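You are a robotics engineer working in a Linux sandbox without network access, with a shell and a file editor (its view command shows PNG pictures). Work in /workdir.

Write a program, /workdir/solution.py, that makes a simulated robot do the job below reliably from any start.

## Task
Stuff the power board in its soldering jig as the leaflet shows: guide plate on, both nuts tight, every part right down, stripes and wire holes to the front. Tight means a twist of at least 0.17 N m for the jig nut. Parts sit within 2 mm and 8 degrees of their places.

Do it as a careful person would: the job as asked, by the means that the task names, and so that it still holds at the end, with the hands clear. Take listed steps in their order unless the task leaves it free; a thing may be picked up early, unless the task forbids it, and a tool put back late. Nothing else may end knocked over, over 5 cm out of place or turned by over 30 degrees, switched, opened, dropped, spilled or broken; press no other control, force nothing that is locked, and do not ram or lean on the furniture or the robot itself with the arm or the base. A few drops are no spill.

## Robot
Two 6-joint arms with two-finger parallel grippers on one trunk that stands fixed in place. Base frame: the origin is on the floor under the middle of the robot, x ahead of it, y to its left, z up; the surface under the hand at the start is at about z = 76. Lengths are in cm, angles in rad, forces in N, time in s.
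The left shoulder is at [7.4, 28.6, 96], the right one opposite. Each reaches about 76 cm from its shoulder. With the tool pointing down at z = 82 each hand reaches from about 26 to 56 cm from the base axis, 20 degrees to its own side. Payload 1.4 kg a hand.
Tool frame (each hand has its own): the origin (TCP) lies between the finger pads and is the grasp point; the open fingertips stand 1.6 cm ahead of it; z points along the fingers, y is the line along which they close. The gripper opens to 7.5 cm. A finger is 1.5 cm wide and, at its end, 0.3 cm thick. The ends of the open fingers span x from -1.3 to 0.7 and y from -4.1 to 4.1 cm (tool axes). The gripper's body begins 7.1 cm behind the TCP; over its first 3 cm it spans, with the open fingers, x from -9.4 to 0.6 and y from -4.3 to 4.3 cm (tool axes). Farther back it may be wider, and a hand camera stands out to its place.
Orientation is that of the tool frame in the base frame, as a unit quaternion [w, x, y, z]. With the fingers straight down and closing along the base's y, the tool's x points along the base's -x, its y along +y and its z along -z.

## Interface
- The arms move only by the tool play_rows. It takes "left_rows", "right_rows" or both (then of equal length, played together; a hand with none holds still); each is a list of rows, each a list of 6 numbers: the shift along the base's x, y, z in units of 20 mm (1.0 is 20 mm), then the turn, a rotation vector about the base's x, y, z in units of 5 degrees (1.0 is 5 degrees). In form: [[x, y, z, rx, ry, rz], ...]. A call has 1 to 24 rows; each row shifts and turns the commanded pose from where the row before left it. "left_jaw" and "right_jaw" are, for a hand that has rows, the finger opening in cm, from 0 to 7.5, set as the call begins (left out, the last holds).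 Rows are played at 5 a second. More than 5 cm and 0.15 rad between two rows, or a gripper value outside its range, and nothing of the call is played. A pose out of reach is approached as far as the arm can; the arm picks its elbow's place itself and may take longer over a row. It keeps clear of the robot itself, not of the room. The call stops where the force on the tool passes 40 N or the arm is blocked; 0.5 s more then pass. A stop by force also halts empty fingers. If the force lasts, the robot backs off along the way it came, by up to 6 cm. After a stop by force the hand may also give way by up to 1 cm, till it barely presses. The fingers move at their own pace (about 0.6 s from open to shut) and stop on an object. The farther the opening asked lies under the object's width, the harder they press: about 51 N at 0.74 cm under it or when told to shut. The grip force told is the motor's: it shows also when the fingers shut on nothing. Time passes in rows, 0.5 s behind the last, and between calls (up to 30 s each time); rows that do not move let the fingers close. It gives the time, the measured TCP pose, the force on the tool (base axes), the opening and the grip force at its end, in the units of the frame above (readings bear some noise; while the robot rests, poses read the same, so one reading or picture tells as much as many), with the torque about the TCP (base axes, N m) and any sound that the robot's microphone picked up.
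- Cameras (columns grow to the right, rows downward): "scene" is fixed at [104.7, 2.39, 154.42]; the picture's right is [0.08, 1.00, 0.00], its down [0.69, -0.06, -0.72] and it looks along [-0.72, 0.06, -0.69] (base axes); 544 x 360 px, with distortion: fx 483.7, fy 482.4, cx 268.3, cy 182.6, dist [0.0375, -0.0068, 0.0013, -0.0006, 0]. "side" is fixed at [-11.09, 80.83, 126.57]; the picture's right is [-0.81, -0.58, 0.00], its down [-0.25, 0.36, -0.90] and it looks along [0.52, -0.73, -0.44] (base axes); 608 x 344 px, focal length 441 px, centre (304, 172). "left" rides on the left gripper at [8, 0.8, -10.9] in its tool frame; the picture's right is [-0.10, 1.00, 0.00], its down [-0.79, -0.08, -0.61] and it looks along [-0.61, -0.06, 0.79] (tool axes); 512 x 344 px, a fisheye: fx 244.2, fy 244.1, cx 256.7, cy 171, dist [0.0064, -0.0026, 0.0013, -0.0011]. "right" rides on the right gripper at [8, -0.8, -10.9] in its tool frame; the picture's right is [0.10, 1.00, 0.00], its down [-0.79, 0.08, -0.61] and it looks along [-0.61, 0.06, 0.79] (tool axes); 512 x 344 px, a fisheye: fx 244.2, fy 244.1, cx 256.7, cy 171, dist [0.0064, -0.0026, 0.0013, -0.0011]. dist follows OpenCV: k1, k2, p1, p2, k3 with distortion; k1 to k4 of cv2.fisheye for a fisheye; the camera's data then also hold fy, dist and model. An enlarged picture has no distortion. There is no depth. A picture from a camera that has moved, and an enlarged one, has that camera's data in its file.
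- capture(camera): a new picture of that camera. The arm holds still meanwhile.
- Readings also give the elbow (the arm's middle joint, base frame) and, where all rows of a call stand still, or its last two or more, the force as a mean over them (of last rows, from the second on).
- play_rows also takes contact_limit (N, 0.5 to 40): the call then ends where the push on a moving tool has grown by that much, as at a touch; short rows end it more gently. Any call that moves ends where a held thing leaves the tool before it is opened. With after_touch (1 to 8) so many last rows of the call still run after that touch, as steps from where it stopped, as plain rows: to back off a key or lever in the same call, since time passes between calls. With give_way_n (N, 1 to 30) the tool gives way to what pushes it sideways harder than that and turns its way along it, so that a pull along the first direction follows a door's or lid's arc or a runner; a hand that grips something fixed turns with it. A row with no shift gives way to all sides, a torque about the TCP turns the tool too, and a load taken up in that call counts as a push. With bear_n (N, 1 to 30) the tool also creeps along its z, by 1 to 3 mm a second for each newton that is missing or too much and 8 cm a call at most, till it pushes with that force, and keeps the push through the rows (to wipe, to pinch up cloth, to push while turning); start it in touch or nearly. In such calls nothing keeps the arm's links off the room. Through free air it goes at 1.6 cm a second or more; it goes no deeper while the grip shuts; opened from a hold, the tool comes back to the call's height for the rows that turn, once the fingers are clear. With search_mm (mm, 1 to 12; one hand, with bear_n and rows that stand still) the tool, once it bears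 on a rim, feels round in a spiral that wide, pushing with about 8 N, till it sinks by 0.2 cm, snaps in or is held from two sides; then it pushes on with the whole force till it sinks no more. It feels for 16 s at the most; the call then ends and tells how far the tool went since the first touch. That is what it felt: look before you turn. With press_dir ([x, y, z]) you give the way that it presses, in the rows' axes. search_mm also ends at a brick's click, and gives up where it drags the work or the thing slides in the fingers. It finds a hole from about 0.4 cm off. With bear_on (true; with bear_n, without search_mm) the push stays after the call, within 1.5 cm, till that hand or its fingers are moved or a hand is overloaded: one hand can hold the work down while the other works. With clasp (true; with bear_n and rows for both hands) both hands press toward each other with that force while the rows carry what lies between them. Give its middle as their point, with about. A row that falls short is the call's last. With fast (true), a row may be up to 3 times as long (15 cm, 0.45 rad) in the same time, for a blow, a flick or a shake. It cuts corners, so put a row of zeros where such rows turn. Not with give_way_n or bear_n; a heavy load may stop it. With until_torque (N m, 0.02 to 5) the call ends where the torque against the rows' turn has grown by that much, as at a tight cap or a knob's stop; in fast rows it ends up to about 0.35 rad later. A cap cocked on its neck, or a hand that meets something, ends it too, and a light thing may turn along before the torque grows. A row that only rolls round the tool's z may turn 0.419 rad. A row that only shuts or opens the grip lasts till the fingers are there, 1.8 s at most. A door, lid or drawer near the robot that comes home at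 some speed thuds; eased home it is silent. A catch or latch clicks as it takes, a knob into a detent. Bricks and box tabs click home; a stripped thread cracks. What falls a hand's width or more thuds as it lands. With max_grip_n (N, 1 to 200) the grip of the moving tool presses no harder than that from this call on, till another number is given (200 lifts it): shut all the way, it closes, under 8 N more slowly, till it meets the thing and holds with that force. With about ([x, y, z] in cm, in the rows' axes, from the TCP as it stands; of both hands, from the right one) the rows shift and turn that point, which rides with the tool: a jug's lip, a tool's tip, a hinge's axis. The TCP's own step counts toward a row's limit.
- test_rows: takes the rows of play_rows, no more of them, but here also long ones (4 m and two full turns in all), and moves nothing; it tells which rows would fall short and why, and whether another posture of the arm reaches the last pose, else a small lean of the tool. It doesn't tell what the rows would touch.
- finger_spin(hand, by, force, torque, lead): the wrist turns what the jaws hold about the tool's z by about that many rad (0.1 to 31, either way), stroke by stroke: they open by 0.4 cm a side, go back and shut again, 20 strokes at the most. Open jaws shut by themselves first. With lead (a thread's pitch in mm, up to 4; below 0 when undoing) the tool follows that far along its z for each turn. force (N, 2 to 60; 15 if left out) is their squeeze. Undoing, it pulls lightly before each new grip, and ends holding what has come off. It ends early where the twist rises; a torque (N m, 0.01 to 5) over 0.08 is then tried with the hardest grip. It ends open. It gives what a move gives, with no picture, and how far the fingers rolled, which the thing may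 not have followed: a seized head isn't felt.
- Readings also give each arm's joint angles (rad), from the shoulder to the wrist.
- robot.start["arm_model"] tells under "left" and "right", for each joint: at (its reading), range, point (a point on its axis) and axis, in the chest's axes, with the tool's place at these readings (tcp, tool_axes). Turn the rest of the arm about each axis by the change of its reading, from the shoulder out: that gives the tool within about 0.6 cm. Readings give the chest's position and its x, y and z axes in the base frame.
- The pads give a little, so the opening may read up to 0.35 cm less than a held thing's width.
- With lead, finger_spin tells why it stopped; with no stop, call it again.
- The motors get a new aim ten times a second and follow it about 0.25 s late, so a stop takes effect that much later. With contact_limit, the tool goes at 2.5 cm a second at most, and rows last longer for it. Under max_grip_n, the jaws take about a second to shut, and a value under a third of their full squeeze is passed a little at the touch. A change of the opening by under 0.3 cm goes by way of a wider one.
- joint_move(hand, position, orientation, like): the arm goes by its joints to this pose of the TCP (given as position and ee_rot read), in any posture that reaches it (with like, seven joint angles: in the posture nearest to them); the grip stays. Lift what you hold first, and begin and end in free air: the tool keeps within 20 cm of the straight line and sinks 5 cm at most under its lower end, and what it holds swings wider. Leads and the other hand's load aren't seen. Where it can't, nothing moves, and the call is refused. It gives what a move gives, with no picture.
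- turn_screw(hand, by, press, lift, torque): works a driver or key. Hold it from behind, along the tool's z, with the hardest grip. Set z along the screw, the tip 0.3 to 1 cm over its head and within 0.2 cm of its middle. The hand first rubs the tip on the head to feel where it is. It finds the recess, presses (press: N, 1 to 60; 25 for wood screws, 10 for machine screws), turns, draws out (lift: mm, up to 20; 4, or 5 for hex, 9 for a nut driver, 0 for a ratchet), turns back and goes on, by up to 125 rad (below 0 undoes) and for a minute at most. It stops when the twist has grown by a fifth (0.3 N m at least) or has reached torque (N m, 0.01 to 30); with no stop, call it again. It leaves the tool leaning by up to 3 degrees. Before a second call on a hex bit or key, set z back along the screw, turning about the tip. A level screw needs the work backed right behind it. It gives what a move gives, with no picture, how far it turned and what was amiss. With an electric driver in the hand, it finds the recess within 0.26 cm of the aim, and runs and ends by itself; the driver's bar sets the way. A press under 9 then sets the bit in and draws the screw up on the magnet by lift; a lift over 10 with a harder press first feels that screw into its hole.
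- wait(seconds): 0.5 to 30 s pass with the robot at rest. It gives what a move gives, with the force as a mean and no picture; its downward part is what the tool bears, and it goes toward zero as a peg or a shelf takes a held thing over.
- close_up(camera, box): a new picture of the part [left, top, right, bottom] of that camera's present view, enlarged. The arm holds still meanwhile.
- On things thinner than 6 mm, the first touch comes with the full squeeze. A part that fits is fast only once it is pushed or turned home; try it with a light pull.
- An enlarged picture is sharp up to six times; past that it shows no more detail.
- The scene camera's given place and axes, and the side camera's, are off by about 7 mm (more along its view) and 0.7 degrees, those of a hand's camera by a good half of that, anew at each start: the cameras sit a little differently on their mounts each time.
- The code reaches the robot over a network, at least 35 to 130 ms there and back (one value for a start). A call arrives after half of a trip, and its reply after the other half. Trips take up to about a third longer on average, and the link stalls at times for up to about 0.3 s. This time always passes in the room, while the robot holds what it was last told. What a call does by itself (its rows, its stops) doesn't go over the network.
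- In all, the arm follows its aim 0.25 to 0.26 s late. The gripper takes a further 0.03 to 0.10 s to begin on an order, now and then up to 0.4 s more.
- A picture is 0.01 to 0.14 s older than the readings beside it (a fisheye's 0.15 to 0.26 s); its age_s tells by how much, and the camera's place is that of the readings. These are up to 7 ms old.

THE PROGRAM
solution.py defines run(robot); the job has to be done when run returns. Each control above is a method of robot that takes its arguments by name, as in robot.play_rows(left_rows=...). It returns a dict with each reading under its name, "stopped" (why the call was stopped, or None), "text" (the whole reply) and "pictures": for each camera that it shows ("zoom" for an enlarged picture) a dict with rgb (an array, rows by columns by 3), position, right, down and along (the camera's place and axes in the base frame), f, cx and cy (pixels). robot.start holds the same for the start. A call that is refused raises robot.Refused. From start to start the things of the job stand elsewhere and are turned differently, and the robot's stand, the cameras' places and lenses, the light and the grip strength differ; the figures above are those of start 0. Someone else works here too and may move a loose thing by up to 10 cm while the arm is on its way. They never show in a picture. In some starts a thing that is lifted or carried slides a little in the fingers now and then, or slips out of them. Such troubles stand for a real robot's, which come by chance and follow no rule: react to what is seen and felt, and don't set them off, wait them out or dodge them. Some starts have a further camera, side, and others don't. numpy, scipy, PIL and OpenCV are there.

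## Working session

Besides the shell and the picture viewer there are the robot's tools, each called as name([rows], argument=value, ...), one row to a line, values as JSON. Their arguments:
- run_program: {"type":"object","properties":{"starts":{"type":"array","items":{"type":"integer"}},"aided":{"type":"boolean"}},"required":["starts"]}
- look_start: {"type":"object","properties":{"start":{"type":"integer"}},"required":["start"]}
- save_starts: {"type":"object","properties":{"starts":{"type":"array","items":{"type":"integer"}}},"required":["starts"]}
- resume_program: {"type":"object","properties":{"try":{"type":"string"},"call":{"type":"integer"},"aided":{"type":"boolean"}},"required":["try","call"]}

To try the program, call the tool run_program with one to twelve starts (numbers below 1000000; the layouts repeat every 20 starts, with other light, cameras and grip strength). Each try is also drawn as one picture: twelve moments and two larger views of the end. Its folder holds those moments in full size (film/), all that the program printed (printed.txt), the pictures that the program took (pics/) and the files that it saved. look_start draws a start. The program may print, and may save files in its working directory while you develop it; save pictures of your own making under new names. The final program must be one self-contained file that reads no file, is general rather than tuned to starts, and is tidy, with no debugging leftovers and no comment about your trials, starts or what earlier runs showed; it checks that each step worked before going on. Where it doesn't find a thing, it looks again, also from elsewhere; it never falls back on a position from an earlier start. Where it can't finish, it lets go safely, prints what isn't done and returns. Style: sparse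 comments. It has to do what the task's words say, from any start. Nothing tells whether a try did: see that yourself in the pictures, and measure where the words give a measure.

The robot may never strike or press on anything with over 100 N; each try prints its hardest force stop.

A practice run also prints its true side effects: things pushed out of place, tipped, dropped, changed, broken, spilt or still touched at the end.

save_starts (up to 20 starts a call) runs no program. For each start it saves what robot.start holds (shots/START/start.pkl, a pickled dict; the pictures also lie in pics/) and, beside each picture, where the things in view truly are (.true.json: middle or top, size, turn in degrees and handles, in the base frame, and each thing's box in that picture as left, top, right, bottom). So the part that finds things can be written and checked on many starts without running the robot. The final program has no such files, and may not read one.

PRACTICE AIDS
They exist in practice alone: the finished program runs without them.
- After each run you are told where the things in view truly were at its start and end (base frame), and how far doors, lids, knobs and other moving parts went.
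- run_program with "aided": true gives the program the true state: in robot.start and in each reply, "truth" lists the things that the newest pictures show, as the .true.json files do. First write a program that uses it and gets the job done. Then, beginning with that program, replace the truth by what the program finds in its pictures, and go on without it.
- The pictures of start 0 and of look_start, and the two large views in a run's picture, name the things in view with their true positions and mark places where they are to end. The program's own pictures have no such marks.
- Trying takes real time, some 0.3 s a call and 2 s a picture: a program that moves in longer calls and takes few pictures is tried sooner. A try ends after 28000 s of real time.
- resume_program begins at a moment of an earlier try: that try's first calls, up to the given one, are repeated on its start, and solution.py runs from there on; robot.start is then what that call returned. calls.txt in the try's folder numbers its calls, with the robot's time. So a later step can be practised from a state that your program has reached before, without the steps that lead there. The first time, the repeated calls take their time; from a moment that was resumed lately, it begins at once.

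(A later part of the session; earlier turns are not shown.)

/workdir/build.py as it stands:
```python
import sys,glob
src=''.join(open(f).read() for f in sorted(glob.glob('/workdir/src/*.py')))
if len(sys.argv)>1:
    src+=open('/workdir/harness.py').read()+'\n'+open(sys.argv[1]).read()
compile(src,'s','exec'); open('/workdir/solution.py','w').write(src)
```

```bash
cd /workdir && python build.py && sed -n 1,660p solution.py
```

```text
import copy
import itertools

import cv2
import numpy as np
from numpy.linalg import inv, norm
from scipy.spatial.transform import Rotation

DOWN = np.diag([-1.0, 1.0, -1.0])


def rot(vector):
    return cv2.Rodrigues(np.array(vector, float))[0]


def rotvec(R):
    return Rotation.from_matrix(R).as_rotvec()


def rx(degrees):
    return rot([np.radians(degrees), 0, 0])


def ry(degrees):
    return rot([0, np.radians(degrees), 0])


def rz(degrees):
    return rot([0, 0, np.radians(degrees)])


def pose(p=(0, 0, 0), R=np.eye(3)):
    T = np.eye(4)
    T[:3, :3], T[:3, 3] = R, p
    return T


def nudge(v):
    return pose(v[:3], rot(v[3:]))


def gap(A, B):
    """Shift and turn that take pose A to pose B, in A's axes."""
    D = inv(A) @ B
    return np.r_[D[:3, 3], rotvec(D[:3, :3])]


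def offset(A, B):
    """The gap in cm and degrees."""
    return gap(A, B) * np.r_[1, 1, 1, np.degrees([1, 1, 1])]


def apply(T, X):
    return np.asarray(X, float) @ T[:3, :3].T + T[:3, 3]


def raised(T, height):
    return pose((0, 0, height)) @ T


def levelled(T):
    return pose(T[:3, 3], rz(yaw_of(T)))


def apart(A, B):
    return norm(A[:2, 3] - B[:2, 3])


def yaw_of(T):
    return np.degrees(np.arctan2(T[1, 0] - T[0, 1], T[0, 0] + T[1, 1]))


def tilt_of(T):
    return np.degrees(np.arccos(np.clip(T[2, 2], -1, 1)))


# An edge model has a row for each point: place, tangent, and the sign of the step in brightness toward the
# tangent's right as seen from the camera (0 if unknown). Outlines run so that their right is outward.
# A sign of size COLOUR stands for a step in how much a pixel has of the thing's colour.
COLOUR = 2


def signed(edges, sign):
    return np.c_[edges[:, :6], np.full(len(edges), sign)]


def line(a, b, n, sign=0):
    a, b = np.array(a, float), np.array(b, float)
    t = (np.arange(n)[:, None] + 1) / (n + 1)
    return np.c_[a + (b - a) * t, np.tile(np.r_[(b - a) / norm(b - a), sign], (n, 1))]


def corners(x, y, w, h, z):
    return np.array([(x + i * w / 2, y + j * h / 2, z) for i, j in ((-1, -1), (1, -1), (1, 1), (-1, 1))])


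def outline(x, y, w, h, z, sign=0, step=0.3):
    c = corners(x, y, w, h, z)
    return np.vstack([line(c[i - 1], c[i], max(2, int(norm(c[i] - c[i - 1]) / step)), sign) for i in range(4)])


def ring(x, y, r, z, sign=0, n=24):
    a = np.arange(n) * 2 * np.pi / n
    return np.c_[x + r * np.cos(a), y + r * np.sin(a), z + 0 * a, -np.sin(a), np.cos(a), 0 * a, sign + 0 * a]


def facing(edges, eye):
    """Which points of a level outline belong to a wall that the eye sees from outside."""
    return ((eye[:2] - edges[:, :2]) * np.c_[edges[:, 4], -edges[:, 3]]).sum(1) > 0


def higher_than(edges, level):
    return edges[edges[:, 2] > level]


def lowered(edges, depth):
    return edges - np.outer(np.broadcast_to(depth, len(edges)), [0, 0, 1, 0, 0, 0, 0])


def unblocked(edges, eye, blocks):
    """The points that the eye sees past some upright blocks, each given as (x, y, length, width, top)."""
    bounds = np.array([[(x - w / 2 - 0.15, y - h / 2 - 0.15, -1), (x + w / 2 + 0.15, y + h / 2 + 0.15, top + 0.1)]
                       for x, y, w, h, top in blocks])
    X = edges[:, None, None, :3]
    t = (bounds - X) / (eye - X + 1e-9)
    enter, leave = t.min(2).max(2), t.max(2).min(2)
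    return edges[~((enter < leave) & (leave > 0)).any(1)]


def prism(eye, w, h, top, foot, round_=False, step=0.15):
    """Silhouette of an upright block or cylinder, and the edges inside it."""
    if round_:
        rim = ring(0, 0, w / 2, top, n=int(np.pi * w / step))
        half = np.arccos(min(w / 2 / norm(eye[:2]), 1))
        posts = [(w / 2 * np.cos(a), w / 2 * np.sin(a)) for a in np.arctan2(eye[1], eye[0]) + np.array([-half, half])]
        sides = [line((*posts[0], top), (*posts[0], foot), 10), line((*posts[1], foot), (*posts[1], top), 10)]
    else:
        rim = outline(0, 0, w, h, top, step=step)
        c = corners(0, 0, w, h, top)
        seen = [eye[0] < -w / 2, eye[1] < -h / 2, eye[0] > w / 2, eye[1] > h / 2]
        down = np.array([0, 0, foot - top])
        sides = [line(*((c[i], c[i] + down) if seen[(i + 1) % 4] else (c[i] + down, c[i])), 10)
                 for i in range(4) if seen[i] != seen[(i + 1) % 4]]
    near = facing(rim, eye)
    return np.vstack([lowered(rim, near * (top - foot))] + sides), rim[near]


# Colours relative to the fingers' grey: red against green, yellow against blue, brightness.
PALETTE = [("grey", (-0.05, -0.07, 0.19)), ("grey", (-0.03, -0.05, 0.28)), ("grey", (-0.04, -0.03, 0.08)),
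           ("black", (0.0, 0.0, -0.03)), ("black", (0.0, 0.05, -0.15)), ("black", (0.15, 0.05, -0.1)),
           ("bench", (-0.27, 0.0, 0.06)), ("bench", (-0.2, 0.05, -0.05)),
           ("green", (-0.55, 0.0, 0.15)), ("green", (-0.9, 0.05, 0.1)), ("green", (-0.3, -0.02, 0.22)),
           ("green", (-0.55, 0.2, 0.05)),
           ("khaki", (0.03, 0.25, 0.22)), ("khaki", (0.04, 0.3, 0.12)),
           ("brown", (0.3, 0.2, 0.05)), ("brown", (0.38, 0.3, -0.05)), ("brown", (0.2, 0.12, 0.08)),
           ("pink", (0.18, 0.05, 0.23)), ("pink", (0.25, 0.12, 0.18)),
           ("red", (1.05, 0.55, 0.1)), ("orange", (0.75, 0.73, 0.15)),
           ("yellow", (0.24, 0.75, 0.17)),
           ("blue", (-0.25, -0.65, 0.1)), ("blue", (-0.05, -0.35, 0.03))]

# The inner edge, tip and outer edge of a finger in tool axes, y measured from its pad.
FINGER = [((-2.29, 0.01, -0.43), (-0.55, 0, 1.6), 10), ((-0.55, 0, 1.6), (0.45, 0, 1.6), 6),
          ((0.48, 0.02, 1.67), (0.55, 0.17, 1.67), 3), ((0.6, 0.305, 1.42), (0.58, 0.84, -1.48), 10)]
FINGER_HULLS = [[(0.65, 0.3, 1.67), (0.5, 0, 1.67), (-0.55, 0, 1.6), (-2.3, 0, -0.4), (0.8, 0.75, -1.5), (0.8, 0, -1.5)],
                [(-2.3, 0, -0.4), (0.8, 0.75, -1.5), (0.8, 0, -1.5), (1.1, 2.6, -5), (1.1, 2.6, -7), (1.1, 0, -7), (-7, 0.2, -6)]]
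GRIPPER_BODY = [(x, y, z) for x in (-9, 1.0) for y in (-5.5, 5.5) for z in (-6.9, -9)]
PAD = np.array([-0.2, 0, 1.2])


def finger_edges(opening):
    left = [line(*[np.multiply(p, (1, -1, 1)) - (0, opening / 2, 0) for p in (b, a)], n, 1) for a, b, n in FINGER]
    right = [line(*[np.add(p, (0, opening / 2, 0)) for p in (a, b)], n, 1) for a, b, n in FINGER]
    return np.vstack(left + right) * [1, 1, 1, 1, 1, 1, -1]


def hold(point, lean):
    """A grasp in a thing's axes: the fingers close along its length and the camera is at its front."""
    return pose(point, rz(90) @ ry(-lean) @ DOWN)


def inside(x, y, cx, cy, w, h):
    return (abs(x - cx) < w / 2) & (abs(y - cy) < h / 2)


# The kit. Each thing's axes: x along its length, -y to its front, z up.

WINDOWS = {
    "two-way terminal": [(-7.2, -5.1)],
    "three-way terminal": [(-2.4, -5.1), (2.4, -5.1), (7.2, -5.1)],
    "relay": [(-8.0, -2.2), (-4.4, -2.2), (4.4, -2.2), (8.0, -2.2)],
    "small capacitor": [(4.4, 1.0), (7.8, 1.0)],
    "film capacitor": [(-8.0, 0.6), (-4.2, 0.6)],
    "ring choke": [(-2.0, 4.8)],
    "transformer": [(-7.2, 4.0)],
    "large capacitor": [(3.0, 4.5), (7.4, 4.5)],
}
SIZES = {"two-way terminal": (1.8, 1.4, 2.1), "three-way terminal": (2.4, 1.4, 2.1), "relay": (2.0, 1.6, 2.1),
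         "small capacitor": (1.6, 1.6, 2.5), "film capacitor": (2.6, 1.2, 2.2), "ring choke": (2.8, 1.6, 3.3),
         "transformer": (4.2, 3.5, 3.1), "large capacitor": (2.5, 2.5, 3.5), "nut": (2.4, 2.4, 0.8)}
ROUND = ("small capacitor", "large capacitor")
STUDS, PITCH = [(11.4, 1.8), (-11.4, 0.0)], 0.1
SINK = (0.0, 1.2, 3.4, 1.4)
HANDLE = (0.0, -2.0, 3.0, 1.4)
# Heights above the guide plate's top, once that is on.
BOARD_TOP, FOAM_TOP, MAT_TOP, TIGHT_NUT_TOP = -0.7, -2.2, -2.7, 1.36


class Large:
    cell, extent, levels, enough = 0.3, 15.5, (0,), 0.2
    hang, place = 3.0, None

    def image(self, view):
        return view.contrast(*self.colours)

    def hide(self, view, T):
        view.hide(T, self.rim[:, :3], 4)
        x, y, w, h, top = self.blocks[0]
        view.hide(T, np.vstack([corners(x, y, w, h, 0), corners(x, y, w, h, top)]))

    def match(self, view, T, slack, level=False):
        """Refines a pose that is within about slack cm of the thing's. Gives None if the thing isn't there."""
        turn = 0.03 * slack + 0.005
        spread = np.r_[[slack] * 3, [0.003 if level else turn] * 2, turn]
        reach = min(20.0, slack * view.f / max(T[2, 3], 10))
        guesses = [T]
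        if reach > 5:
            guesses.append(view.fit(T, self.border, spread, np.geomspace(reach, 4, 4), self.image(view) * 30)[0])
        T, _ = max((view.fit(T, self.edges, spread, (4, 2.5, 1.5, 1.5), view.redness) for T in guesses), key=lambda fit: fit[1])
        T, share = view.fit(T, self.edges, (1, 1, 1, 0.03, 0.03, 0.03) if level else spread, (1.5,), view.redness)
        view.covariance = view.covariance * self.doubt ** 2
        return T if share > 0.6 and view.points > 40 else None

    def match_held(self, view, T, gripped):
        seen = self.match(view, T, 0.5)
        return self.match(view, T, 2.0) if seen is None else seen

    def seek(self, view, centre, radius, yaws):
        """Searches a view for the thing lying level near a point."""
        for height in (0, 1.5, -1.5):
            fits, turns = [], (0, 180)[:1 + (np.ptp(yaws) > 180)]
            for T, turn in itertools.product(view.scan(self, centre + (0, 0, height), radius, yaws)[:1], turns):
                fit = self.match(view, view.world @ T @ pose(R=rz(turn)), 2.0)
                if fit is not None:
                    fits.append((view.points, fit))
            if fits:
                return self.match(view, max(fits, key=lambda f: f[0])[1], 0.3)
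        return None


class Plate(Large):
    name, colours, doubt = "guide plate", ("khaki",), 2
    length, grasp = HANDLE[2], hold((*HANDLE[:2], 2.3), 0)
    openings = [(x, y, SIZES[k][0] + 0.08, SIZES[k][1] + 0.08, k in ROUND) for k in WINDOWS for x, y in WINDOWS[k]]
    openings.append((0.0, 1.2, 3.78, 1.78, False))
    rims = np.vstack([ring(x, y, w / 2, 0, 1) if round_ else outline(x, y, w, h, 0, 1) for x, y, w, h, round_ in openings])
    rim = outline(0, 0, 24.4, 13.4, 0, -1, 0.6)

    def __init__(self):
        self.blocks = [(*HANDLE, 2.2)]

    def edges(self, eye):
        return unblocked(np.vstack([self.rims, lowered(self.rim, 0.4 * facing(self.rim, eye))]), eye, self.blocks)

    def border(self, eye):
        rim = signed(self.rim, -COLOUR)
        return unblocked(np.vstack([signed(self.rims[::2], COLOUR), rim, rim]), eye, self.blocks)

    def stencil(self, x, y):
        holes = np.any([inside(x, y, *o[:4]) for o in self.openings], axis=0)
        return 2.0 * (inside(x, y, 0, 0, 24.4, 13.4) & ~holes) - inside(x, y, 0, 0, 25.4, 14.4)


class Board(Large):
    name, colours, doubt = "board", ("green",), 2
    length, grasp = SINK[2], hold((*SINK[:2], 2.7), 6)
    legs = {"two-way terminal": [(-0.4, 0), (0.4, 0)], "three-way terminal": [(-0.75, 0), (0, 0), (0.75, 0)],
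            "relay": corners(0, 0, 1.2, 0.8, 0)[:, :2], "small capacitor": [(0, -0.375), (0, 0.375)],
            "film capacitor": [(-1, 0), (1, 0)], "ring choke": corners(0, 0, 1.8, 0.8, 0)[:, :2],
            "transformer": corners(0, 0, 2.0, 2.5, 0)[:, :2], "large capacitor": [(0, -0.5), (0, 0.5)]}
    pads = np.vstack([ring(x + i, y + j, 0.23, 0, -1, 6) for k, pins in legs.items() for x, y in WINDOWS[k] for i, j in pins])
    rim = outline(0, 0, 20, 13, 0)
    blocks = [(*SINK, 2.6)]

    def edges(self, eye):
        return unblocked(np.vstack([self.pads, lowered(self.rim, 0.16 * facing(self.rim, eye))]), eye, self.blocks)

    def border(self, eye):
        return signed(self.rim, -COLOUR)

    def stencil(self, x, y):
        return 2.0 * (inside(x, y, 0, 0, 20, 13) & ~inside(x, y, *SINK)) - inside(x, y, 0, 0, 22, 15)


class Jig(Large):
    name, colours, doubt = "jig", ("brown",), 5
    rim = outline(0, 0, 24.96, 14.96, 0)
    label = np.vstack([outline(0, -7.15, 6, 0.5, 0, -1, 0.2), line((3, -7.3, 0), (3, -7, 0), 14, -1),
                       line((-3, -7, 0), (-3, -7.3, 0), 14, -1)])

    def edges(self, eye):
        return np.vstack([signed(self.rim[~facing(self.rim, eye + (0, -2, 0))], -COLOUR), self.label])

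    def border(self, eye):
        foot = lowered(self.rim, 1.7 * facing(self.rim, eye))
        return np.vstack([signed(foot[::2], -COLOUR), signed(self.label[-28:], COLOUR)])

    def stencil(self, x, y):
        frame = inside(x, y, 0, 0, 25, 15) & ~inside(x, y, 0, 0, 19.4, 12.4) & ~inside(x, y, 0, -7.15, 6, 0.6)
        return 2.0 * frame - (inside(x, y, 0, 0, 27, 17) & ~inside(x, y, 0, 0, 16, 9))


class Block:
    """A small thing, gripped at a depth below its top. Its origin is the middle of its top."""
    cell, enough, agree, round_ = 0.1, 0.5, 0.65, False
    yaws, yaw_spread, likely = np.arange(-75, 76, 15), 0.15, (24, 0, 0)

    def __init__(self, name, depth, *colours):
        self.name, self.depth, self.colours = name, depth, colours
        self.length, self.width, self.height = SIZES[name]
        self.extent = np.hypot(self.length, self.width) / 2 + 0.5
        self.levels, self.hang, self.rests = (0, -self.height), self.height + 0.7, FOAM_TOP + self.height

    def piece(self, view, T):
        """One of this kind, as it was just fitted to a view."""
        piece = copy.copy(self)
        piece.place, piece.sure = levelled(inv(view.world) @ T), view.share > self.agree + 0.1
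        piece.merit = (piece.sure, round(view.share, 1), view.points)
        return piece

    def pinch(self, lean):
        """A grasp whose fingertips reach about equally deep at any lean."""
        return hold((0, 0, 0.7 * np.sin(np.radians(lean - 12)) - self.depth), lean) @ pose(-PAD)

    def bias(self, lean):
        """How far behind its true place it seems to be in the hand. A low block seen at a flat angle seems nearer."""
        return 0.05 if self.round_ else -0.1 - 0.006 * max(0, lean - 20) * (self.height < 2.5)

    def hide(self, view, T):
        top = ring(0, 0, self.length / 2, 0, n=12)[:, :3] if self.round_ else corners(0, 0, self.length, self.width, 0)
        view.hide(T, np.vstack([top, top - (0, 0, self.height + 0.5)]))

    def image(self, view):
        return view.contrast(*self.colours)

    def stencil(self, x, y):
        return 2.0 * inside(x, y, 0, 0, self.length, self.width) - inside(x, y, 0, 0, self.length + 0.8, self.width + 0.8)

    def border(self, eye):
        return signed(prism(eye, self.length, self.width, 0, -self.height, self.round_)[0], -COLOUR)

    def edges(self, eye):
        return np.vstack(prism(eye, self.length - 0.04, self.width - 0.04, -0.01, 0.01 - self.height))

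    def loose_edges(self, eye):
        return self.edges(eye)

    def marked(self, view, T):
        """Whether the colours tell it from other things of a like outline."""
        return True

    def fit(self, view, T, spread, sunk=0.0, prior=None, edges=None):
        """Refines a pose, of which the lowest cm may be sunk out of sight. Gives None if the thing isn't there."""
        def shown(model):
< truncated 53 characters >, sunk - self.height - 0.1)

        prior = T if prior is None else prior
        colour, pixels, slack = view.contrast(*self.colours) * 30, view.f / max(T[2, 3], 5), max(spread[:2])
        if slack > 0.3:
            T, _ = view.fit(T, shown(self.border), spread, np.geomspace(max(slack * pixels, 3), 3, 3), colour)
        T, share = view.fit(T, shown(edges or self.edges), spread, (max(0.2 * pixels, 3), 3, 2, 1.5), colour, 3, prior)
        return T if share > self.agree and view.points > 20 else None

    def match(self, view, T, slack):
        T = self.fit(view, T, (slack, slack, 0.4, 0.002, 0.002, self.yaw_spread), edges=self.loose_edges)
        return T if T is not None and self.marked(view, T) else None

    def match_held(self, view, T, gripped):
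        """Refines its pose in the hand, where it may have slid since it was gripped."""
        turn = self.yaw_spread if self.round_ else 0.008
        best = self.fit(view, T, (0.1, 0.2, 0.15, 0.008, 0.006, turn), prior=gripped)
        points, agree = (0, 0.8) if best is None else (view.points, 0.85)
        for slide in () if best is not None and view.share > 0.85 else (0, -0.4, 0.4):
            guess = T @ pose((0, 0, slide))
            seen = self.fit(view, guess, (0.15, 0.25, 0.3, 0.01, 0.008, turn))
            if seen is not None and view.share > agree and view.points > 1.15 * points and norm(gap(T, seen)[:3]) < 0.9:
                best, points = seen, view.points
        return best

    def match_sunk(self, view, T):
        """Its pose in its window, where it may stand too high or askew."""
        fits, foot = [], np.array([0, 0, -self.height])
        for z, pitch, roll in ((0, 0, 0), (0.35, 0, 0), (0.7, 0, 0), (0.3, -10, 0), (0.3, 10, 0), (0.3, 0, -8), (0.3, 0, 8)):
            give, worth = (0.04, 0.8) if pitch or roll else (0.002, 1)
            guess = T @ pose(foot + (0, 0, z), rx(pitch) @ ry(roll)) @ pose(-foot)
            seen = self.fit(view, guess, (0.1, 0.1, 0.15, give, give, self.yaw_spread), 1.0)
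            fits.append((view.points * worth, seen))
        return max(fits, key=lambda fit: fit[0])[1]


class Terminal(Block):
    """A block with wire holes in its front."""

    def __init__(self, name, depth, holes, *colours):
        super().__init__(name, depth, *colours)
        front = pose((0, -self.width / 2, 0), rx(90))
        rims = np.vstack([outline(x, -0.7, 0.4, 0.56, 0, 1, 0.14) for x in holes])
        self.holes = np.c_[apply(front, rims[:, :3]), rims[:, 3:6] @ front[:3, :3].T, rims[:, 6]]
        self.spots = np.array([[(x, -self.width / 2, z) for x in holes] for z in (-0.7, -1.5)])

    def shows_front(self, eye):
        return bool(eye[1] < -0.3 * norm(eye))

    def edges(self, eye):
        body = prism(eye, self.length - 0.04, self.width - 0.04, -0.01, 0.06 - self.height)
        return np.vstack([*body] + [self.holes] * self.shows_front(eye))

    def marked(self, view, T):
        holes, wall = view.sample(view.project(T, self.spots))[..., 1]
        return not self.shows_front(inv(T)[:3, 3]) or (holes < 0.85 * wall).all()


class Choke(Block):
    enough = 0.35
    MIDDLE, CORE, WINDING = np.array([0, 0, -1.4]), 0.75, 0.45

    def __init__(self, *args):
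        super().__init__(*args)
        self.levels = (-0.7, -1.6)

    def stencil(self, x, y):
        return 2.0 * inside(x, y, 0, 0, 2.2, 1.0) - inside(x, y, 0, 0, 3.2, 2.0)

    def border(self, eye):
        return self.edges(eye)

    def edges(self, eye):
        base = signed(prism(eye, self.length - 0.03, self.width - 0.04, -2.33, 0.01 - self.height)[0], 1)
        toward = (eye - base[:, :3]) / norm(eye - base[:, :3], axis=1, keepdims=True)
        passing = base[:, None, :3] + toward[:, None] * np.arange(0, 4, 0.2)[:, None] - self.MIDDLE
        base = base[(np.hypot(norm(passing[..., ::2], axis=2) - self.CORE, passing[..., 1]) > 0.65).all(1)]
        a = np.radians(np.arange(-20, 201, 8))
        out, along = np.c_[np.cos(a), 0 * a, np.sin(a)], np.c_[-np.sin(a), 0 * a, np.cos(a)]
        core = self.MIDDLE + self.CORE * out
        side = np.cross(along, eye - core)
        side *= np.sign((side * out).sum(1, keepdims=True)) / norm(side, axis=1, keepdims=True)
        return np.vstack([base, np.c_[core + self.WINDING * side, np.cross(eye - core, side), np.full(len(a), -COLOUR)]])

    def marked(self, view, T):
        return view.share_of(T, line((-1.3, -0.8, -2.5), (1.3, -0.8, -2.5), 12), "black", "bench", "brown") > 0.6


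class Can(Block):
    """An upright capacitor with a bright top in a dark rim, and a stripe down its front."""
    round_, enough, yaws = True, 0.3, np.zeros(1)

    def __init__(self, name, depth, disc, stripe, *colours):
        super().__init__(name, depth, *colours)
        self.disc, self.stripe, self.levels = disc, stripe, (0,)

    def image(self, view):
        brightness = np.log(view.smooth[..., 0] + 10)
        bright = np.clip(5 * (brightness - cv2.GaussianBlur(brightness, (0, 0), 5)), -1, 1)
        return np.where(view.where("grey", "blue", "black"), bright, 0)

    def stencil(self, x, y):
        r = np.hypot(x, y)
        return 1.0 * (abs(r - self.disc + 0.2) < 0.15) - (abs(r - (self.disc + self.length / 2) / 2) < 0.09)

    def border(self, eye):
        disc = ring(0, 0, self.disc, 0, -1, 40)
        return disc[(disc[:, 1] > 0) | (abs(disc[:, 0]) > self.stripe + 0.05)]

    def edges(self, eye):
        r = self.length / 2
        rim = ring(0, 0, r - 0.02, -0.05, 1, 40)
        x, y = self.stripe, -np.sqrt(r ** 2 - self.stripe ** 2)
        stripe = [line((-x, y, -0.3), (-x, y, -self.height), 12, -1), line((x, y, -self.height), (x, y, -0.3), 12, -1),
                  line((-x, y, -self.height), (x, y, -self.height), 6, -1)]
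        return np.vstack([self.border(eye), rim[~facing(rim, eye)]] + stripe * int(eye[1] < -abs(eye[0]) / 2))

    def marked(self, view, T):
        wall = np.vstack([ring(0, 0, self.length / 2, z) for z in (-0.3, -0.7, -1.1)])
        wall = wall[facing(wall, inv(T)[:3, 3]) & (abs(wall[:, 0]) > self.stripe + 0.1)]
        return view.share_of(T, np.vstack([wall, ring(0, 0, self.disc + 0.1, 0)]), *self.colours) > 0.3


class Knurled(Block):
    round_, agree, yaws, yaw_spread, likely = True, 0.72, np.zeros(1), 0.002, (-2, -7, 0)

    def __init__(self, *args):
        super().__init__(*args)
        self.hang, self.rests = 2.2, MAT_TOP + 1.2

    def stencil(self, x, y):
        r = np.hypot(x, y)
        return 2.0 * (r < 1.2) - (r < 1.6)

    def edges(self, eye, sign=0):
        top, foot = ring(0, 0, 1.228, -0.05, n=48), ring(0, 0, 1.246, -0.86, sign, 48)
        return np.vstack([top[~facing(top, eye)], foot[facing(foot, eye)], ring(0, 0, 0.316, 0, 1, 12)])

    def loose_edges(self, eye):
        """On the mat, only colour tells its foot from its shadow."""
        return self.edges(eye, -COLOUR)

    def marked(self, view, T):
        return view.share_of(T, ring(0, 0, 0.8, 0), *self.colours) > 0.7

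    def height_on(self, view, axis, guess):
        """Its height on a stud, or None if it isn't seen there."""
        spread = (0.03, 0.03, 0.3, 0.002, 0.002, 0.002)
        T, share = view.fit(view.world @ raised(axis, guess), self.edges, spread, (7, 3, 2, 1.5), least=3)
        return gap(axis, inv(view.world) @ T)[2] if share > 0.55 and self.marked(view, T) else None


NUT = Knurled("nut", 0.25, "yellow", "khaki")
PARTS = [Terminal("two-way terminal", 0.68, (-0.41, 0.41), "grey"),
         Terminal("three-way terminal", 0.68, (-0.74, 0, 0.74), "green", "bench"),
         Block("relay", 0.68, "orange", "red"),
         Can("small capacitor", 0.95, 0.587, 0.305, "blue"),
         Block("film capacitor", 0.78, "yellow"),
         Choke("ring choke", 1.3, "orange", "yellow", "red"),
         Block("transformer", 0.9, "blue"),
         Can("large capacitor", 1.1, 1.04, 0.48, "black", "brown", "bench")]


class View:
    """An undistorted picture from a hand's camera. Poses given to it map a thing's axes to the camera's."""

    def __init__(self, picture):
        self.rgb = picture["rgb"]
        self.f = picture["f"]
        self.centre = np.array([picture["cx"], picture["cy"]])
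        self.size = np.array(self.rgb.shape[1::-1])
        self.smooth = cv2.GaussianBlur(self.rgb.astype(np.float32), (0, 0), 0.7)
        self.hidden = np.zeros(self.rgb.shape[:2], np.uint8)

    def project(self, T, X):
        Y = apply(T, X)
        return Y[..., :2] / np.maximum(Y[..., 2:], 0.5) * self.f + self.centre

    def hide(self, T, X, margin=3):
        hull = cv2.convexHull(np.clip(self.project(T, X), -5000, 5000).astype(np.int32))
        cv2.fillConvexPoly(self.hidden, hull, 1)
        cv2.polylines(self.hidden, [hull], True, 1, 2 * margin)

    def shows(self, u, margin=3):
        inside = ((u > margin) & (u < self.size - 1 - margin)).all(-1)
        i = np.clip(np.rint(u), 0, self.size - 1).astype(int)
        return inside & (self.hidden[i[..., 1], i[..., 0]] == 0)

    def sample(self, u, image=None):
        u = np.asarray(u, np.float32)
        flat = u.reshape(-1, 2)
        flat = np.resize(flat, (len(flat) // 1024 + 1, 1024, 2))
        image = self.smooth if image is None else image
        out = cv2.remap(image, flat, None, cv2.INTER_LINEAR, borderMode=cv2.BORDER_REPLICATE)
        return out.reshape((-1,) + image.shape[2:])[:u.size // 2].reshape(u.shape[:-1] + image.shape[2:])

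    def normals(self, T, edges):
        u = self.project(T, edges[:, :3])
        t = self.project(T, edges[:, :3] + 0.01 * edges[:, 3:6]) - u
        t /= norm(t, axis=1, keepdims=True) + 1e-9
        return u, np.c_[-t[:, 1], t[:, 0]]

    def find_edges(self, T, edges, reach, colour=None, least=2.0):
        """For each model point, the strongest step in the picture along its normal."""
        u, n = self.normals(T, edges)
        s = np.arange(-reach - 1, reach + 1.01, 0.5)
        t = np.c_[n[:, 1], -n[:, 0]]
        spots = u[:, None, None] + n[:, None, None] * s[:, None, None] + t[:, None, None] * np.array([-1.5, 0, 1.5])[:, None]
        profile = self.sample(spots).mean(2)
        if colour is not None:
            profile = np.where(np.abs(edges[:, 6:, None]) == COLOUR, self.sample(spots, colour).mean(2)[..., None], profile)
        step = profile[:, 2:] - profile[:, :-2]
        power = norm(step, axis=2) * (step.sum(2) * edges[:, 6:] >= 0)
        s = s[1:-1]
        k = np.arange(len(u))
        i = np.argmax((power * np.exp(-0.5 * (s / reach) ** 2))[:, 1:-1], axis=1) + 1
        for _ in range(2):
            i = np.clip(i + (power[k, i + 1] > power[k, i]) - (power[k, i - 1] > power[k, i]), 1, len(s) - 2)
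        a, b, c = power[k, i - 1], power[k, i], power[k, i + 1]
        d = s[i] + 0.5 * np.clip(0.5 * (a - c) / np.minimum(a - 2 * b + c, -1e-6), -1, 1)
        seen = self.shows(u)
        found = u + n * d[:, None]
        return found, n, seen, seen & (b > least) & self.shows(found)

    def fit(self, T, model, spread, reaches=(6, 3, 1.5), colour=None, least=2.0, prior=None):
        """Moves T till the model's edges lie on the picture's. Returns it with the share of points that agree."""
        prior = T if prior is None else prior
        weight = 1 / np.maximum(np.asarray(spread, float), 1e-6)
        for reach in reaches:
            edges = model(inv(T)[:3, 3]) if callable(model) else model
            found, n, seen, good = self.find_edges(T, edges, reach, colour, least)
            X, found, n = edges[good, :3], found[good], n[good]
            for _ in range(4):
                Y = apply(T, X)
                miss = ((Y[:, :2] / Y[:, 2:] * self.f + self.centre - found) * n).sum(1)
                g = np.c_[n, -(n * Y[:, :2]).sum(1) / Y[:, 2]] * self.f / Y[:, 2:] @ T[:3, :3]
                J = np.c_[g, np.cross(X, g)]
                w = 1 / (1 + (miss / max(0.5, reach / 3)) ** 2) / max(0.7, reach / 3) ** 2
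                H = J.T @ (J * w[:, None]) + np.diag(weight ** 2)
                T = T @ nudge(-np.linalg.solve(H, J.T @ (w * miss) + weight ** 2 * gap(prior, T)))
        self.covariance = inv(H)
        self.points = int((np.abs(miss) < 1).sum())
        self.share = self.points / max(seen.sum(), 12)
        return T, self.share

    def balance(self, grey):
        """Sorts the pixels by colour, given how the grey of the fingers looks."""
        c = self.smooth / (grey / grey.mean()).astype(np.float32)
        self.redness = np.maximum(c[..., 0] - c[..., 1], 0)
        total = c.sum(2) + 10
        self.tint = np.dstack([3 * (c[..., 0] - c[..., 1]) / total,
                               3 * ((c[..., 0] + c[..., 1]) / 2 - c[..., 2]) / total,
                               0.2 * np.log(total / (grey.sum() + 10), dtype=np.float32)])
        tints = np.array([t for _, t in PALETTE], np.float32)
        self.labels = np.argmax(self.tint @ tints.T - (tints ** 2).sum(1) / 2, axis=2)

    def where(self, *colours):
        return np.isin([name for name, _ in PALETTE], colours)[self.labels] & (self.hidden == 0)

    def share_of(self, T, points, *colours):
        """The share of these points in sight that have one of the colours."""
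        u = self.project(T, points[:, :3])
        u = np.rint(u[self.shows(u)]).astype(int)
        return self.where(*colours)[u[:, 1], u[:, 0]].sum() / max(len(u), 1)

    def contrast(self, *colours):
        """+1 on these colours, -1 on others, 0 where the view is hidden."""
        return cv2.GaussianBlur(2 * self.where(*colours).astype(np.float32) - (self.hidden == 0), (0, 0), 1.0)

    def scan(self, thing, centre, radius, yaws):
        """Level poses at the centre's height where the view is like a thing's stencil of +1 and -1, the best first."""
        n, m = int(radius / thing.cell), int(thing.extent / thing.cell)
        grid = np.stack(np.meshgrid(*[np.arange(-n - m, n + m + 1) * thing.cell] * 2), -1)
        X, image, layers = np.dstack([grid, 0 * grid[..., 0]]) + centre, thing.image(self), []
        for level in thing.levels:
            u = self.project(self.world, X + (0, 0, level))
            layers.append(self.sample(u, image) * (self.shows(u) & (apply(self.world, X)[..., 2] > 1)))
        top, scores = cv2.GaussianBlur(np.min(layers, 0).astype(np.float32), (0, 0), 3 * thing.cell), []
        for yaw in yaws:
            local = grid[n:-n, n:-n] @ rz(yaw)[:2, :2]
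            form = thing.stencil(local[..., 0], local[..., 1]).astype(np.float32)
            form /= 2 * np.where(form > 0, (form > 0).sum(), (form < 0).sum())
            scores.append(cv2.matchTemplate(top, form, cv2.TM_CCORR))
        best = np.max(scores, 0)
        peaks = np.argwhere((best > thing.enough) & (best == cv2.dilate(best, np.ones((15, 15)))))
        return [pose(X[j + m, i + m], rz(yaws[np.argmax([s[j, i] for s in scores])]))
                for j, i in sorted(peaks, key=lambda p: -best[tuple(p)])]


class Trouble(Exception):
    """A step went wrong, and may be tried again."""


class Slip(Trouble):
    """A held thing got away."""
```

```bash
cd /workdir && cat src/c_arm.py
```

```text
class Trouble(Exception):
    """A step went wrong, and may be tried again."""


class Slip(Trouble):
    """A held thing got away."""


class Defeat(Exception):
    """A step went wrong for good."""


class Chain:
    """An arm's kinematics."""
    JOINTS = [0, 1, 3, 4, 5, 6]

    def __init__(self, model, chest):
        self.at = np.array(model["at"])[self.JOINTS]
        self.limits = np.array(model["range"])[self.JOINTS]
        self.points = apply(chest, np.array(model["point"])[self.JOINTS])
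        self.axes = np.array(model["axis"])[self.JOINTS] @ chest[:3, :3].T
        self.axes /= norm(self.axes, axis=1, keepdims=True)
        self.tool = chest @ pose(model["tcp"], rot(rotvec(np.array(model["tool_axes"]).T)))

    def forward(self, q):
        T, axes, points = np.eye(4), [], []
        for axis, point, angle in zip(self.axes, self.points, q - self.at):
            axes.append(T[:3, :3] @ axis)
            points.append(apply(T, point))
            R = rot(axis * angle)
            T = T @ pose(point - R @ point, R)
        T = T @ self.tool
        return T, np.c_[np.cross(axes, T[:3, 3] - np.array(points)), axes].T

    def solve(self, goal, q):
        """Joint angles for a pose, or None where it is out of comfortable reach."""
        for _ in range(25):
            T, J = self.forward(q)
            miss = np.r_[goal[:3, 3] - T[:3, 3], rotvec(goal[:3, :3] @ T[:3, :3].T)]
            if norm(miss) < 1e-4:
                return q
            step = np.linalg.lstsq(J, miss, rcond=None)[0]
            q = q + step * min(1, 0.4 / np.abs(step).max())
        return None

    def reach(self, q):
        """The way from the shoulder to the wrist."""
        def moved(joint):
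            return apply(self.forward(np.r_[q[:joint], self.at[joint:]])[0] @ inv(self.tool), self.points[joint])

        return moved(3) - moved(1)

    def easy(self, q, margin, stretch):
        """Whether the joints keep a margin to their limits, and the elbow is stretched no more than this share."""
        if q is None:
            return False
        span = norm(self.points[2] - self.points[1]) + norm(self.points[3] - self.points[2])
        within = (q > self.limits[:, 0] + margin) & (q < self.limits[:, 1] - margin)
        return within.all() and norm(self.reach(q)) < span * stretch


class Arm:
    """Moves one arm against its joints' friction and keeps track of where its tool truly is."""
    PLAY = np.array([3.0, 2.2, 2.5, 3.0, 2.8, 2.5]) * 1e-3
    BAND = np.array([9, 28.5, 19, 17, 16, 16]) * 1e-3
    SCATTER = np.array([1.0, 2.5, 2.5, 1.8, 1.8, 1.8]) * 1e-3
    SAG = np.array([4, 7, 11, 8, 7, 7]) * 1e-3
    STIFFNESS = np.array([80, 80, 80, 10, 10, 10]) * 100.0
    # Spread of the errors in the readings: passing and lasting ones of the joints, of the stand, of the tool.
    ERRORS = np.r_[[0.0025] * 6, [0.04] * 6, 2, 2, 1, 0.012, 0.012, 0.06, [0.2] * 3, [0.008] * 3]
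    NIMBLE = [1, 3, 4, 5]
    HUB = pose((45, 0, 80))
    WIDE, MIDDLE, NEAR = [76, 0, 436, 300], [116, 0, 396, 250], [156, 30, 356, 230]

    def __init__(self, robot, side):
        self.robot, self.side = robot, side
        self.way = 1 if side == "left" else -1
        start = robot.start
        chest = pose(start["chest position"], rot(rotvec(np.array(start["chest axes"]).T)))
        self.chain = Chain(start["arm_model"][side], chest)
        self.q = np.array(start[side + "_joint angles"])[Chain.JOINTS]
        self.errors, self.doubt = np.zeros(24), np.diag(self.ERRORS ** 2)
        J = self.chain.forward(self.q)[1][:3]
        self.doubt[6:12, 6:12] = inv(inv(self.doubt[6:12, 6:12]) + J.T @ J / 0.6 ** 2)
        self.take(start)
        self.command, self.friction, self.sag = self.q.copy(), self.BAND.copy(), np.zeros(6)
        self.variance = np.array([np.diag([0.005, 0.12 * band, sag]) ** 2 for band, sag in zip(self.BAND, self.SAG)])
        camera = start["pictures"][side]
        axes = rot(rotvec(np.c_[camera["right"], camera["down"], camera["along"]]))
        self.eye = inv(pose(camera["position"], axes)) @ self.tool
        self.grey = self.load = self.local = self.gripped = self.span = None
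        self.calibrated = False

    def take(self, reply):
        """Notes a reading. The links follow the motors only once the gears' play is taken up."""
        self.reply = reply
        motors = np.array(reply[self.side + "_joint angles"])[Chain.JOINTS]
        before, self.q = self.q, np.clip(self.q, motors - self.PLAY, motors + self.PLAY)
        kept = np.r_[np.exp(-norm(self.q - before) / 0.6 - 0.04 * (self.q != before)), np.ones(18)]
        self.errors = self.errors * kept
        self.doubt = self.doubt * np.outer(kept, kept) + np.diag((1 - kept ** 2) * self.ERRORS ** 2)
        self.tool = self.place(self.errors)
        self.opening = reply[self.side + "_grip_width"]
        self.squeeze = reply[self.side + "_finger_force"]
        self.torque = reply[self.side + "_wrist_torque"][2]

    def stand(self, errors):
        return self.HUB @ nudge(errors[12:18]) @ inv(self.HUB)

    def place(self, errors, turn=0):
        return self.stand(errors) @ self.chain.forward(self.q + turn + errors[:6] + errors[6:12])[0] @ nudge(errors[18:])

    def jacobian(self, q, point):
        T, J = self.chain.forward(q + self.errors[6:12])
        turn = rot(self.errors[15:18])
        return np.r_[turn @ (J[:3] + np.cross(J[3:].T, T[:3, :3] @ point).T), turn @ J[3:]]

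    def joints(self, T, near):
        error = self.errors[:6] + self.errors[6:12]
        q = self.chain.solve(inv(self.stand(self.errors)) @ T @ inv(nudge(self.errors[18:])), near + error)
        return None if q is None else q - error

    def solved(self, T, near):
        """Joint angles for a pose, which is drawn toward the shoulder where it is just out of reach."""
        back = (self.chain.points[0] - T[:3, 3]) * (1, 1, 0)
        near = np.r_[near[:2], max(near[2], 0.6), near[3:]]
        for shortfall in np.arange(0, 4, 0.1):
            q = self.joints(pose(back / norm(back) * shortfall) @ T, near)
            if self.chain.easy(q, 0.0, 0.989):
                return q
        raise Trouble("a pose is out of the %s arm's reach" % self.side)

    def reaches(self, T, stretch=0.978):
        return self.chain.easy(self.joints(T, self.chain.at), 0.09, stretch)

    def observe(self, view, seen, known, unknown=(0, 0, 0, 0, 0, 0)):
        """A Kalman filter for the errors, fed with a thing as seen in a view and its known place."""
        def miss(errors):
            return gap(seen, self.eye @ inv(self.place(errors)) @ known)

        noise = view.covariance + np.diag(np.add(unknown, [0.01] * 3 + [0.0004] * 3) ** 2)
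        errors = self.errors
        for attempt in range(3):
            e = miss(errors)
            H = np.array([miss(errors + d) - e for d in np.eye(24) * 1e-5]).T / 1e-5
            if attempt == 0:
                surprise = e @ np.linalg.solve(H @ self.doubt @ H.T + noise, e)
                self.doubt[:6, :6] += np.eye(6) * 0.0007 ** 2 * max(surprise - 10, 0)
            S = H @ self.doubt @ H.T + noise
            gain = self.doubt @ H.T @ inv(S)
            errors = self.errors + gain @ (H @ (errors - self.errors) - e)
        self.doubt = self.doubt - gain @ S @ gain.T
        self.errors, self.doubt = errors, (self.doubt + self.doubt.T) / 2
        self.tool = self.place(errors)
        view.world = self.eye @ inv(self.tool)

    # Motion

    def band_at(self, q):
        """How far each joint's command has to lead before the joint moves. For the shoulder this grows with the reach."""
        return self.friction * np.r_[1, 0.1 + norm(self.chain.reach(q)[:2]) / 44.5, 1, 1, 1, 1]

    @property
    def band(self):
        return self.band_at(self.q)

    def play(self, commands, jaw=None, free=True, **options):
        rows, T = [], self.chain.forward(self.command - self.sag)[0]
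        self.fade_sag(norm(np.maximum(np.abs(commands[-1] - self.q) - self.band, 0)))
        for command in commands:
            N = self.chain.forward(command - self.sag)[0]
            shift, turn = N[:3, 3] - T[:3, 3], rotvec(N[:3, :3] @ T[:3, :3].T)
            parts = int(max(norm(shift) / 4.8, norm(turn) / 0.145) / (3 if options.get("fast") else 1)) + 1
            rows += [list(np.r_[shift / 2, np.degrees(turn) / 5] / parts)] * parts
            T = N
        if jaw is not None:
            options[self.side + "_jaw"] = float(np.clip(jaw, 0, 7.5))
        before = self.q
        for chunk in np.array_split(rows, (len(rows) - 1) // 24 + 1):
            self.take(self.robot.play_rows(**{self.side + "_rows": chunk.tolist()}, **options))
            if self.load and self.opening < self.span - 0.6:
                self.forget_slack()
                name, self.span = self.load.name, self.opening
                self.load = self.load if self.opening > 0.7 else None
                raise Slip("the %s slipped in the fingers" % name)
            if self.reply["stopped"]:
                self.forget_slack()
                return False
        self.command = np.array(commands[-1])
        if free:
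            self.learn_slack(self.q - before)
        return True

    def fade_sag(self, travel):
        """What is known of the joints' sag holds only near the posture in which it was learnt."""
        kept = np.array([1, 1, np.exp(-travel / 1.5)])
        self.sag = self.sag * kept[2]
        self.variance *= np.outer(kept, kept)
        self.variance[:, 0, 0] += (0.0007 * travel) ** 2
        self.variance[:, 2, 2] += (1 - kept[2] ** 2) * self.SAG ** 2 + 1e-6

    def learn_slack(self, travel):
        """A Kalman filter for each joint's command, the width of its dead band and its sag."""
        slack = self.command - self.q
        way = np.sign(slack)
        ran = travel * way > 0.003
        H = np.c_[np.ones(6), way * self.band / self.friction, np.ones(6)]
        PH = np.einsum("jab,jb->ja", self.variance, H)
        gain = PH * (ran / ((PH * H).sum(1) + (2.2 * self.SCATTER) ** 2 + (0.012 * travel) ** 2))[:, None]
        middle, width, sag = gain.T * np.clip(slack - way * self.band, -0.07, 0.07)
        self.variance -= gain[:, :, None] * PH[:, None]
        self.variance[:, 1, 1] += (0.004 * self.BAND) ** 2
        self.friction = np.clip(self.friction + width, 0.7 * self.BAND, 1.4 * self.BAND)
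        self.command, self.sag = self.command - middle - sag, self.sag - sag

    def forget_slack(self):
        self.command = self.q + self.sag
        self.variance[:, 0, 0] += self.band ** 2

    def route(self, goals, step):
        """Joint angles along straight lines through the goals, at a pace that the soft wrist can follow."""
        path, T = [self.q], self.tool
        for goal in goals:
            turn = rotvec(goal[:3, :3] @ T[:3, :3].T)
            n = int(max(norm(goal[:3, 3] - T[:3, 3]) / step, norm(turn) / min(0.13, 0.1 * step))) + 1
            for t in np.arange(1, n + 1) / n:
                q = self.solved(pose(T[:3, 3] + t * (goal[:3, 3] - T[:3, 3]), rot(turn * t) @ T[:3, :3]), path[-1])
                path += list(np.linspace(path[-1], q, int(np.abs(q - path[-1])[3:5].max() / 0.12) + 2)[1:])
            T = goal

    def follow(self, path, rest=1, **options):
        """Leads each joint by its dead band, on the side to which it is going."""
        slack, commands = self.command - self.q, []
        anchor = path[0].copy()
        for q in path[1:]:
            going, band = np.abs(q - anchor) > 0.002, self.band_at(q)
            slack = np.where(going, np.sign(q - anchor) * band, np.clip(slack, -band, band))
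            anchor = np.where(going, q, anchor)
            commands.append(q + slack)
        return self.play(commands + commands[-1:] * rest, **options)

    def go(self, *goals, step=2.5, **options):
        return self.follow(self.route(goals, step), **options)

    def miss(self, goal, point, arc=False):
        """What is left to a goal at a point of the tool, in cm and degrees, and how the joints act on that.
        With arc, it leaves out what lowering the shoulder to the goal's height would put right."""
        T, J = self.tool, self.jacobian(self.q, point)
        miss = np.r_[apply(goal, point) - apply(T, point), np.degrees(rotvec(goal[:3, :3] @ T[:3, :3].T))]
        J, slide = np.r_[J[:3], np.degrees(J[3:])], np.eye(6)
        if arc:
            slide[:, 2] += slide[2] - J[:, 1] / J[2, 1]
        return slide @ miss, slide @ J

    def near(self, goal, within, point, arc=False):
        return (np.abs(self.miss(goal, point, arc)[0]) < within).all()

    def settle(self, goal, within, point, arc=False, tries=4):
        """Nudges as few joints as will do, till a point of the tool is within these cm and degrees of the goal."""
        for _ in range(tries):
            if self.near(goal, within, point, arc):
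                return
            miss, J = self.miss(goal, point, arc)
            miss, J = miss / within, (J.T / within).T
            best, change = np.inf, None
            for used in itertools.product((False, True), repeat=6):
                A = J * used
                d = np.linalg.solve(A.T @ A + np.eye(6) * 400, A.T @ miss)
                cost = norm(A @ d - miss) ** 2 + norm(A * self.SCATTER) ** 2 + 400 * norm(d) ** 2
                if any(used) and cost < best:
                    best, change = cost, d
            way, slack = np.sign(change), self.command - self.q
            lead = np.where(way != 0, way * np.maximum(self.band, way * slack), 0.5 * slack)
            self.play([self.q + change + lead] * 2)

    def shoulder_turn(self, q, height):
        return np.eye(6)[1] * height / self.jacobian(q, PAD)[2, 1]

    def over(self, T, height):
        """The pose from which a dip by this height ends at T."""
        q = self.solved(T, self.q)
        return self.place(self.errors, q + self.shoulder_turn(q, height) - self.q)

    def dip(self, depth, free=False):
        """Lowers the tool by the shoulder alone: joints that stick and slip apart would take it off its line."""
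        turn = self.shoulder_turn(self.q, -depth)
        lead = np.sign(turn) * np.maximum(self.band, np.sign(turn) * (self.command - self.q))
        self.variance[1, 2, 2] += 0.01 ** 2
        self.play([self.q + lead + turn * t for t in np.r_[np.linspace(0, 1, int(depth / 0.3) + 2), 1]], free=free)

    def creep(self, steps, point):
        """Takes a point of the held thing through short steps of (pose, force, rows) by the shoulder and wrist alone."""
        J, here = self.jacobian(self.q, apply(self.local, point)), apply(self.tool @ self.local, point)
        turn, commands = np.zeros(6), []
        for T, force, rows in steps:
            before, turn = turn, np.zeros(6)
            turn[self.NIMBLE] = np.linalg.solve(J[np.ix_([0, 1, 2, 5], self.NIMBLE)], np.r_[apply(T, point) - here, 0])
            strain = J[:3].T @ (rz(yaw_of(T)) @ force) / self.STIFFNESS
            lead = np.clip((turn - before) / 0.002, -1, 1) * self.band
            commands += list(self.q + strain + lead + np.linspace(before, turn, rows + 1)[1:])
        self.play(commands + commands[-1:], free=False)

    def bear(self, steps, point=(0, 0, 0), local=None, free=False, **options):
        """Takes a held thing through steps of (pose, force, rows). The joints' springs give the force at a point of it."""
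        path, local = [self.q], self.local if local is None else local
        for T, force, rows in steps:
            q = self.solved(T @ inv(local), path[-1])
            load = self.jacobian(q, apply(local, point))[:3].T @ (rz(yaw_of(T)) @ force)
            path += list(np.linspace(path[-1], q + load / self.STIFFNESS, rows + 1)[1:])
        return self.follow(np.array(path), free=free, **options)

    def held_off(self, T, point=(0, 0, 0)):
        """How far a point of the held thing is from where a pose would have it."""
        return offset(T @ pose(point), self.tool @ self.local @ pose(point))

    def fingertip_depth(self):
        """How far the fingers reach below the held thing's top."""
        return -apply(inv(self.local), np.array(FINGER_HULLS[0]))[:, 2].min()

    def grip(self, opening, rows=3, **options):
        self.play([(self.command + self.q) / 2] * rows, jaw=opening, free=False, **options)
        self.variance[:, 2, 2] += 0.003 ** 2

    # Sight

    def look(self, box=WIDE):
        view = View(self.robot.close_up(camera=self.side, box=list(box))["pictures"]["zoom"])
        view.world = self.eye @ inv(self.tool)
        if self.grey is not None:
            for way, hull in itertools.product((-1, 1), FINGER_HULLS):
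                view.hide(self.eye, (np.array(hull) + (0, self.opening / 2, 0)) * (1, way, 1))
            view.hide(self.eye, GRIPPER_BODY)
            view.balance(self.grey * self.finger_colour(view).mean() / self.grey.mean())
        return view

    def learn_camera(self):
        """Finds the camera's true place on the hand, and its colour cast, from the look of the fingers."""
        self.grey = None
        view = self.look([166, 90, 346, 270])
        edges = finger_edges(self.opening)
        brightness = np.log(view.smooth.max(2) + 10)
        best = (-np.inf, None)
        for depth in np.arange(-1.6, 1.7, 0.4):
            T = pose((0, 0, depth)) @ self.eye
            u, n = view.normals(T, edges)
            span = np.arange(-50, 51, 2)
            shifts = np.stack(np.meshgrid(span, span), -1).reshape(-1, 1, 2)
            steps = view.sample(shifts + u - 3 * n, brightness) - view.sample(shifts + u + 3 * n, brightness)
            score = np.clip(steps, -0.3, 0.3).mean(1)
            if score.max() > best[0]:
                best = (score.max(), pose(np.r_[shifts[score.argmax(), 0] * 14.5 / view.f, 0]) @ T)
        eye, share = view.fit(best[1], edges, (0.5, 0.5, 0.5, 0.001, 0.001, 0.003), (5, 3, 2, 1.5), least=4)
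        if share < 0.8:
            return False
        self.eye = eye
        self.grey = self.finger_colour(view)
        return True

    def finger_colour(self, view):
        spots = [(0.8, way * (self.opening / 2 + y), z) for way in (-1, 1) for y in (0.6, 0.8, 1.0) for z in (-2.8, -3.2, -3.6)]
        return np.median(view.sample(view.project(self.eye, spots)), axis=0)
```

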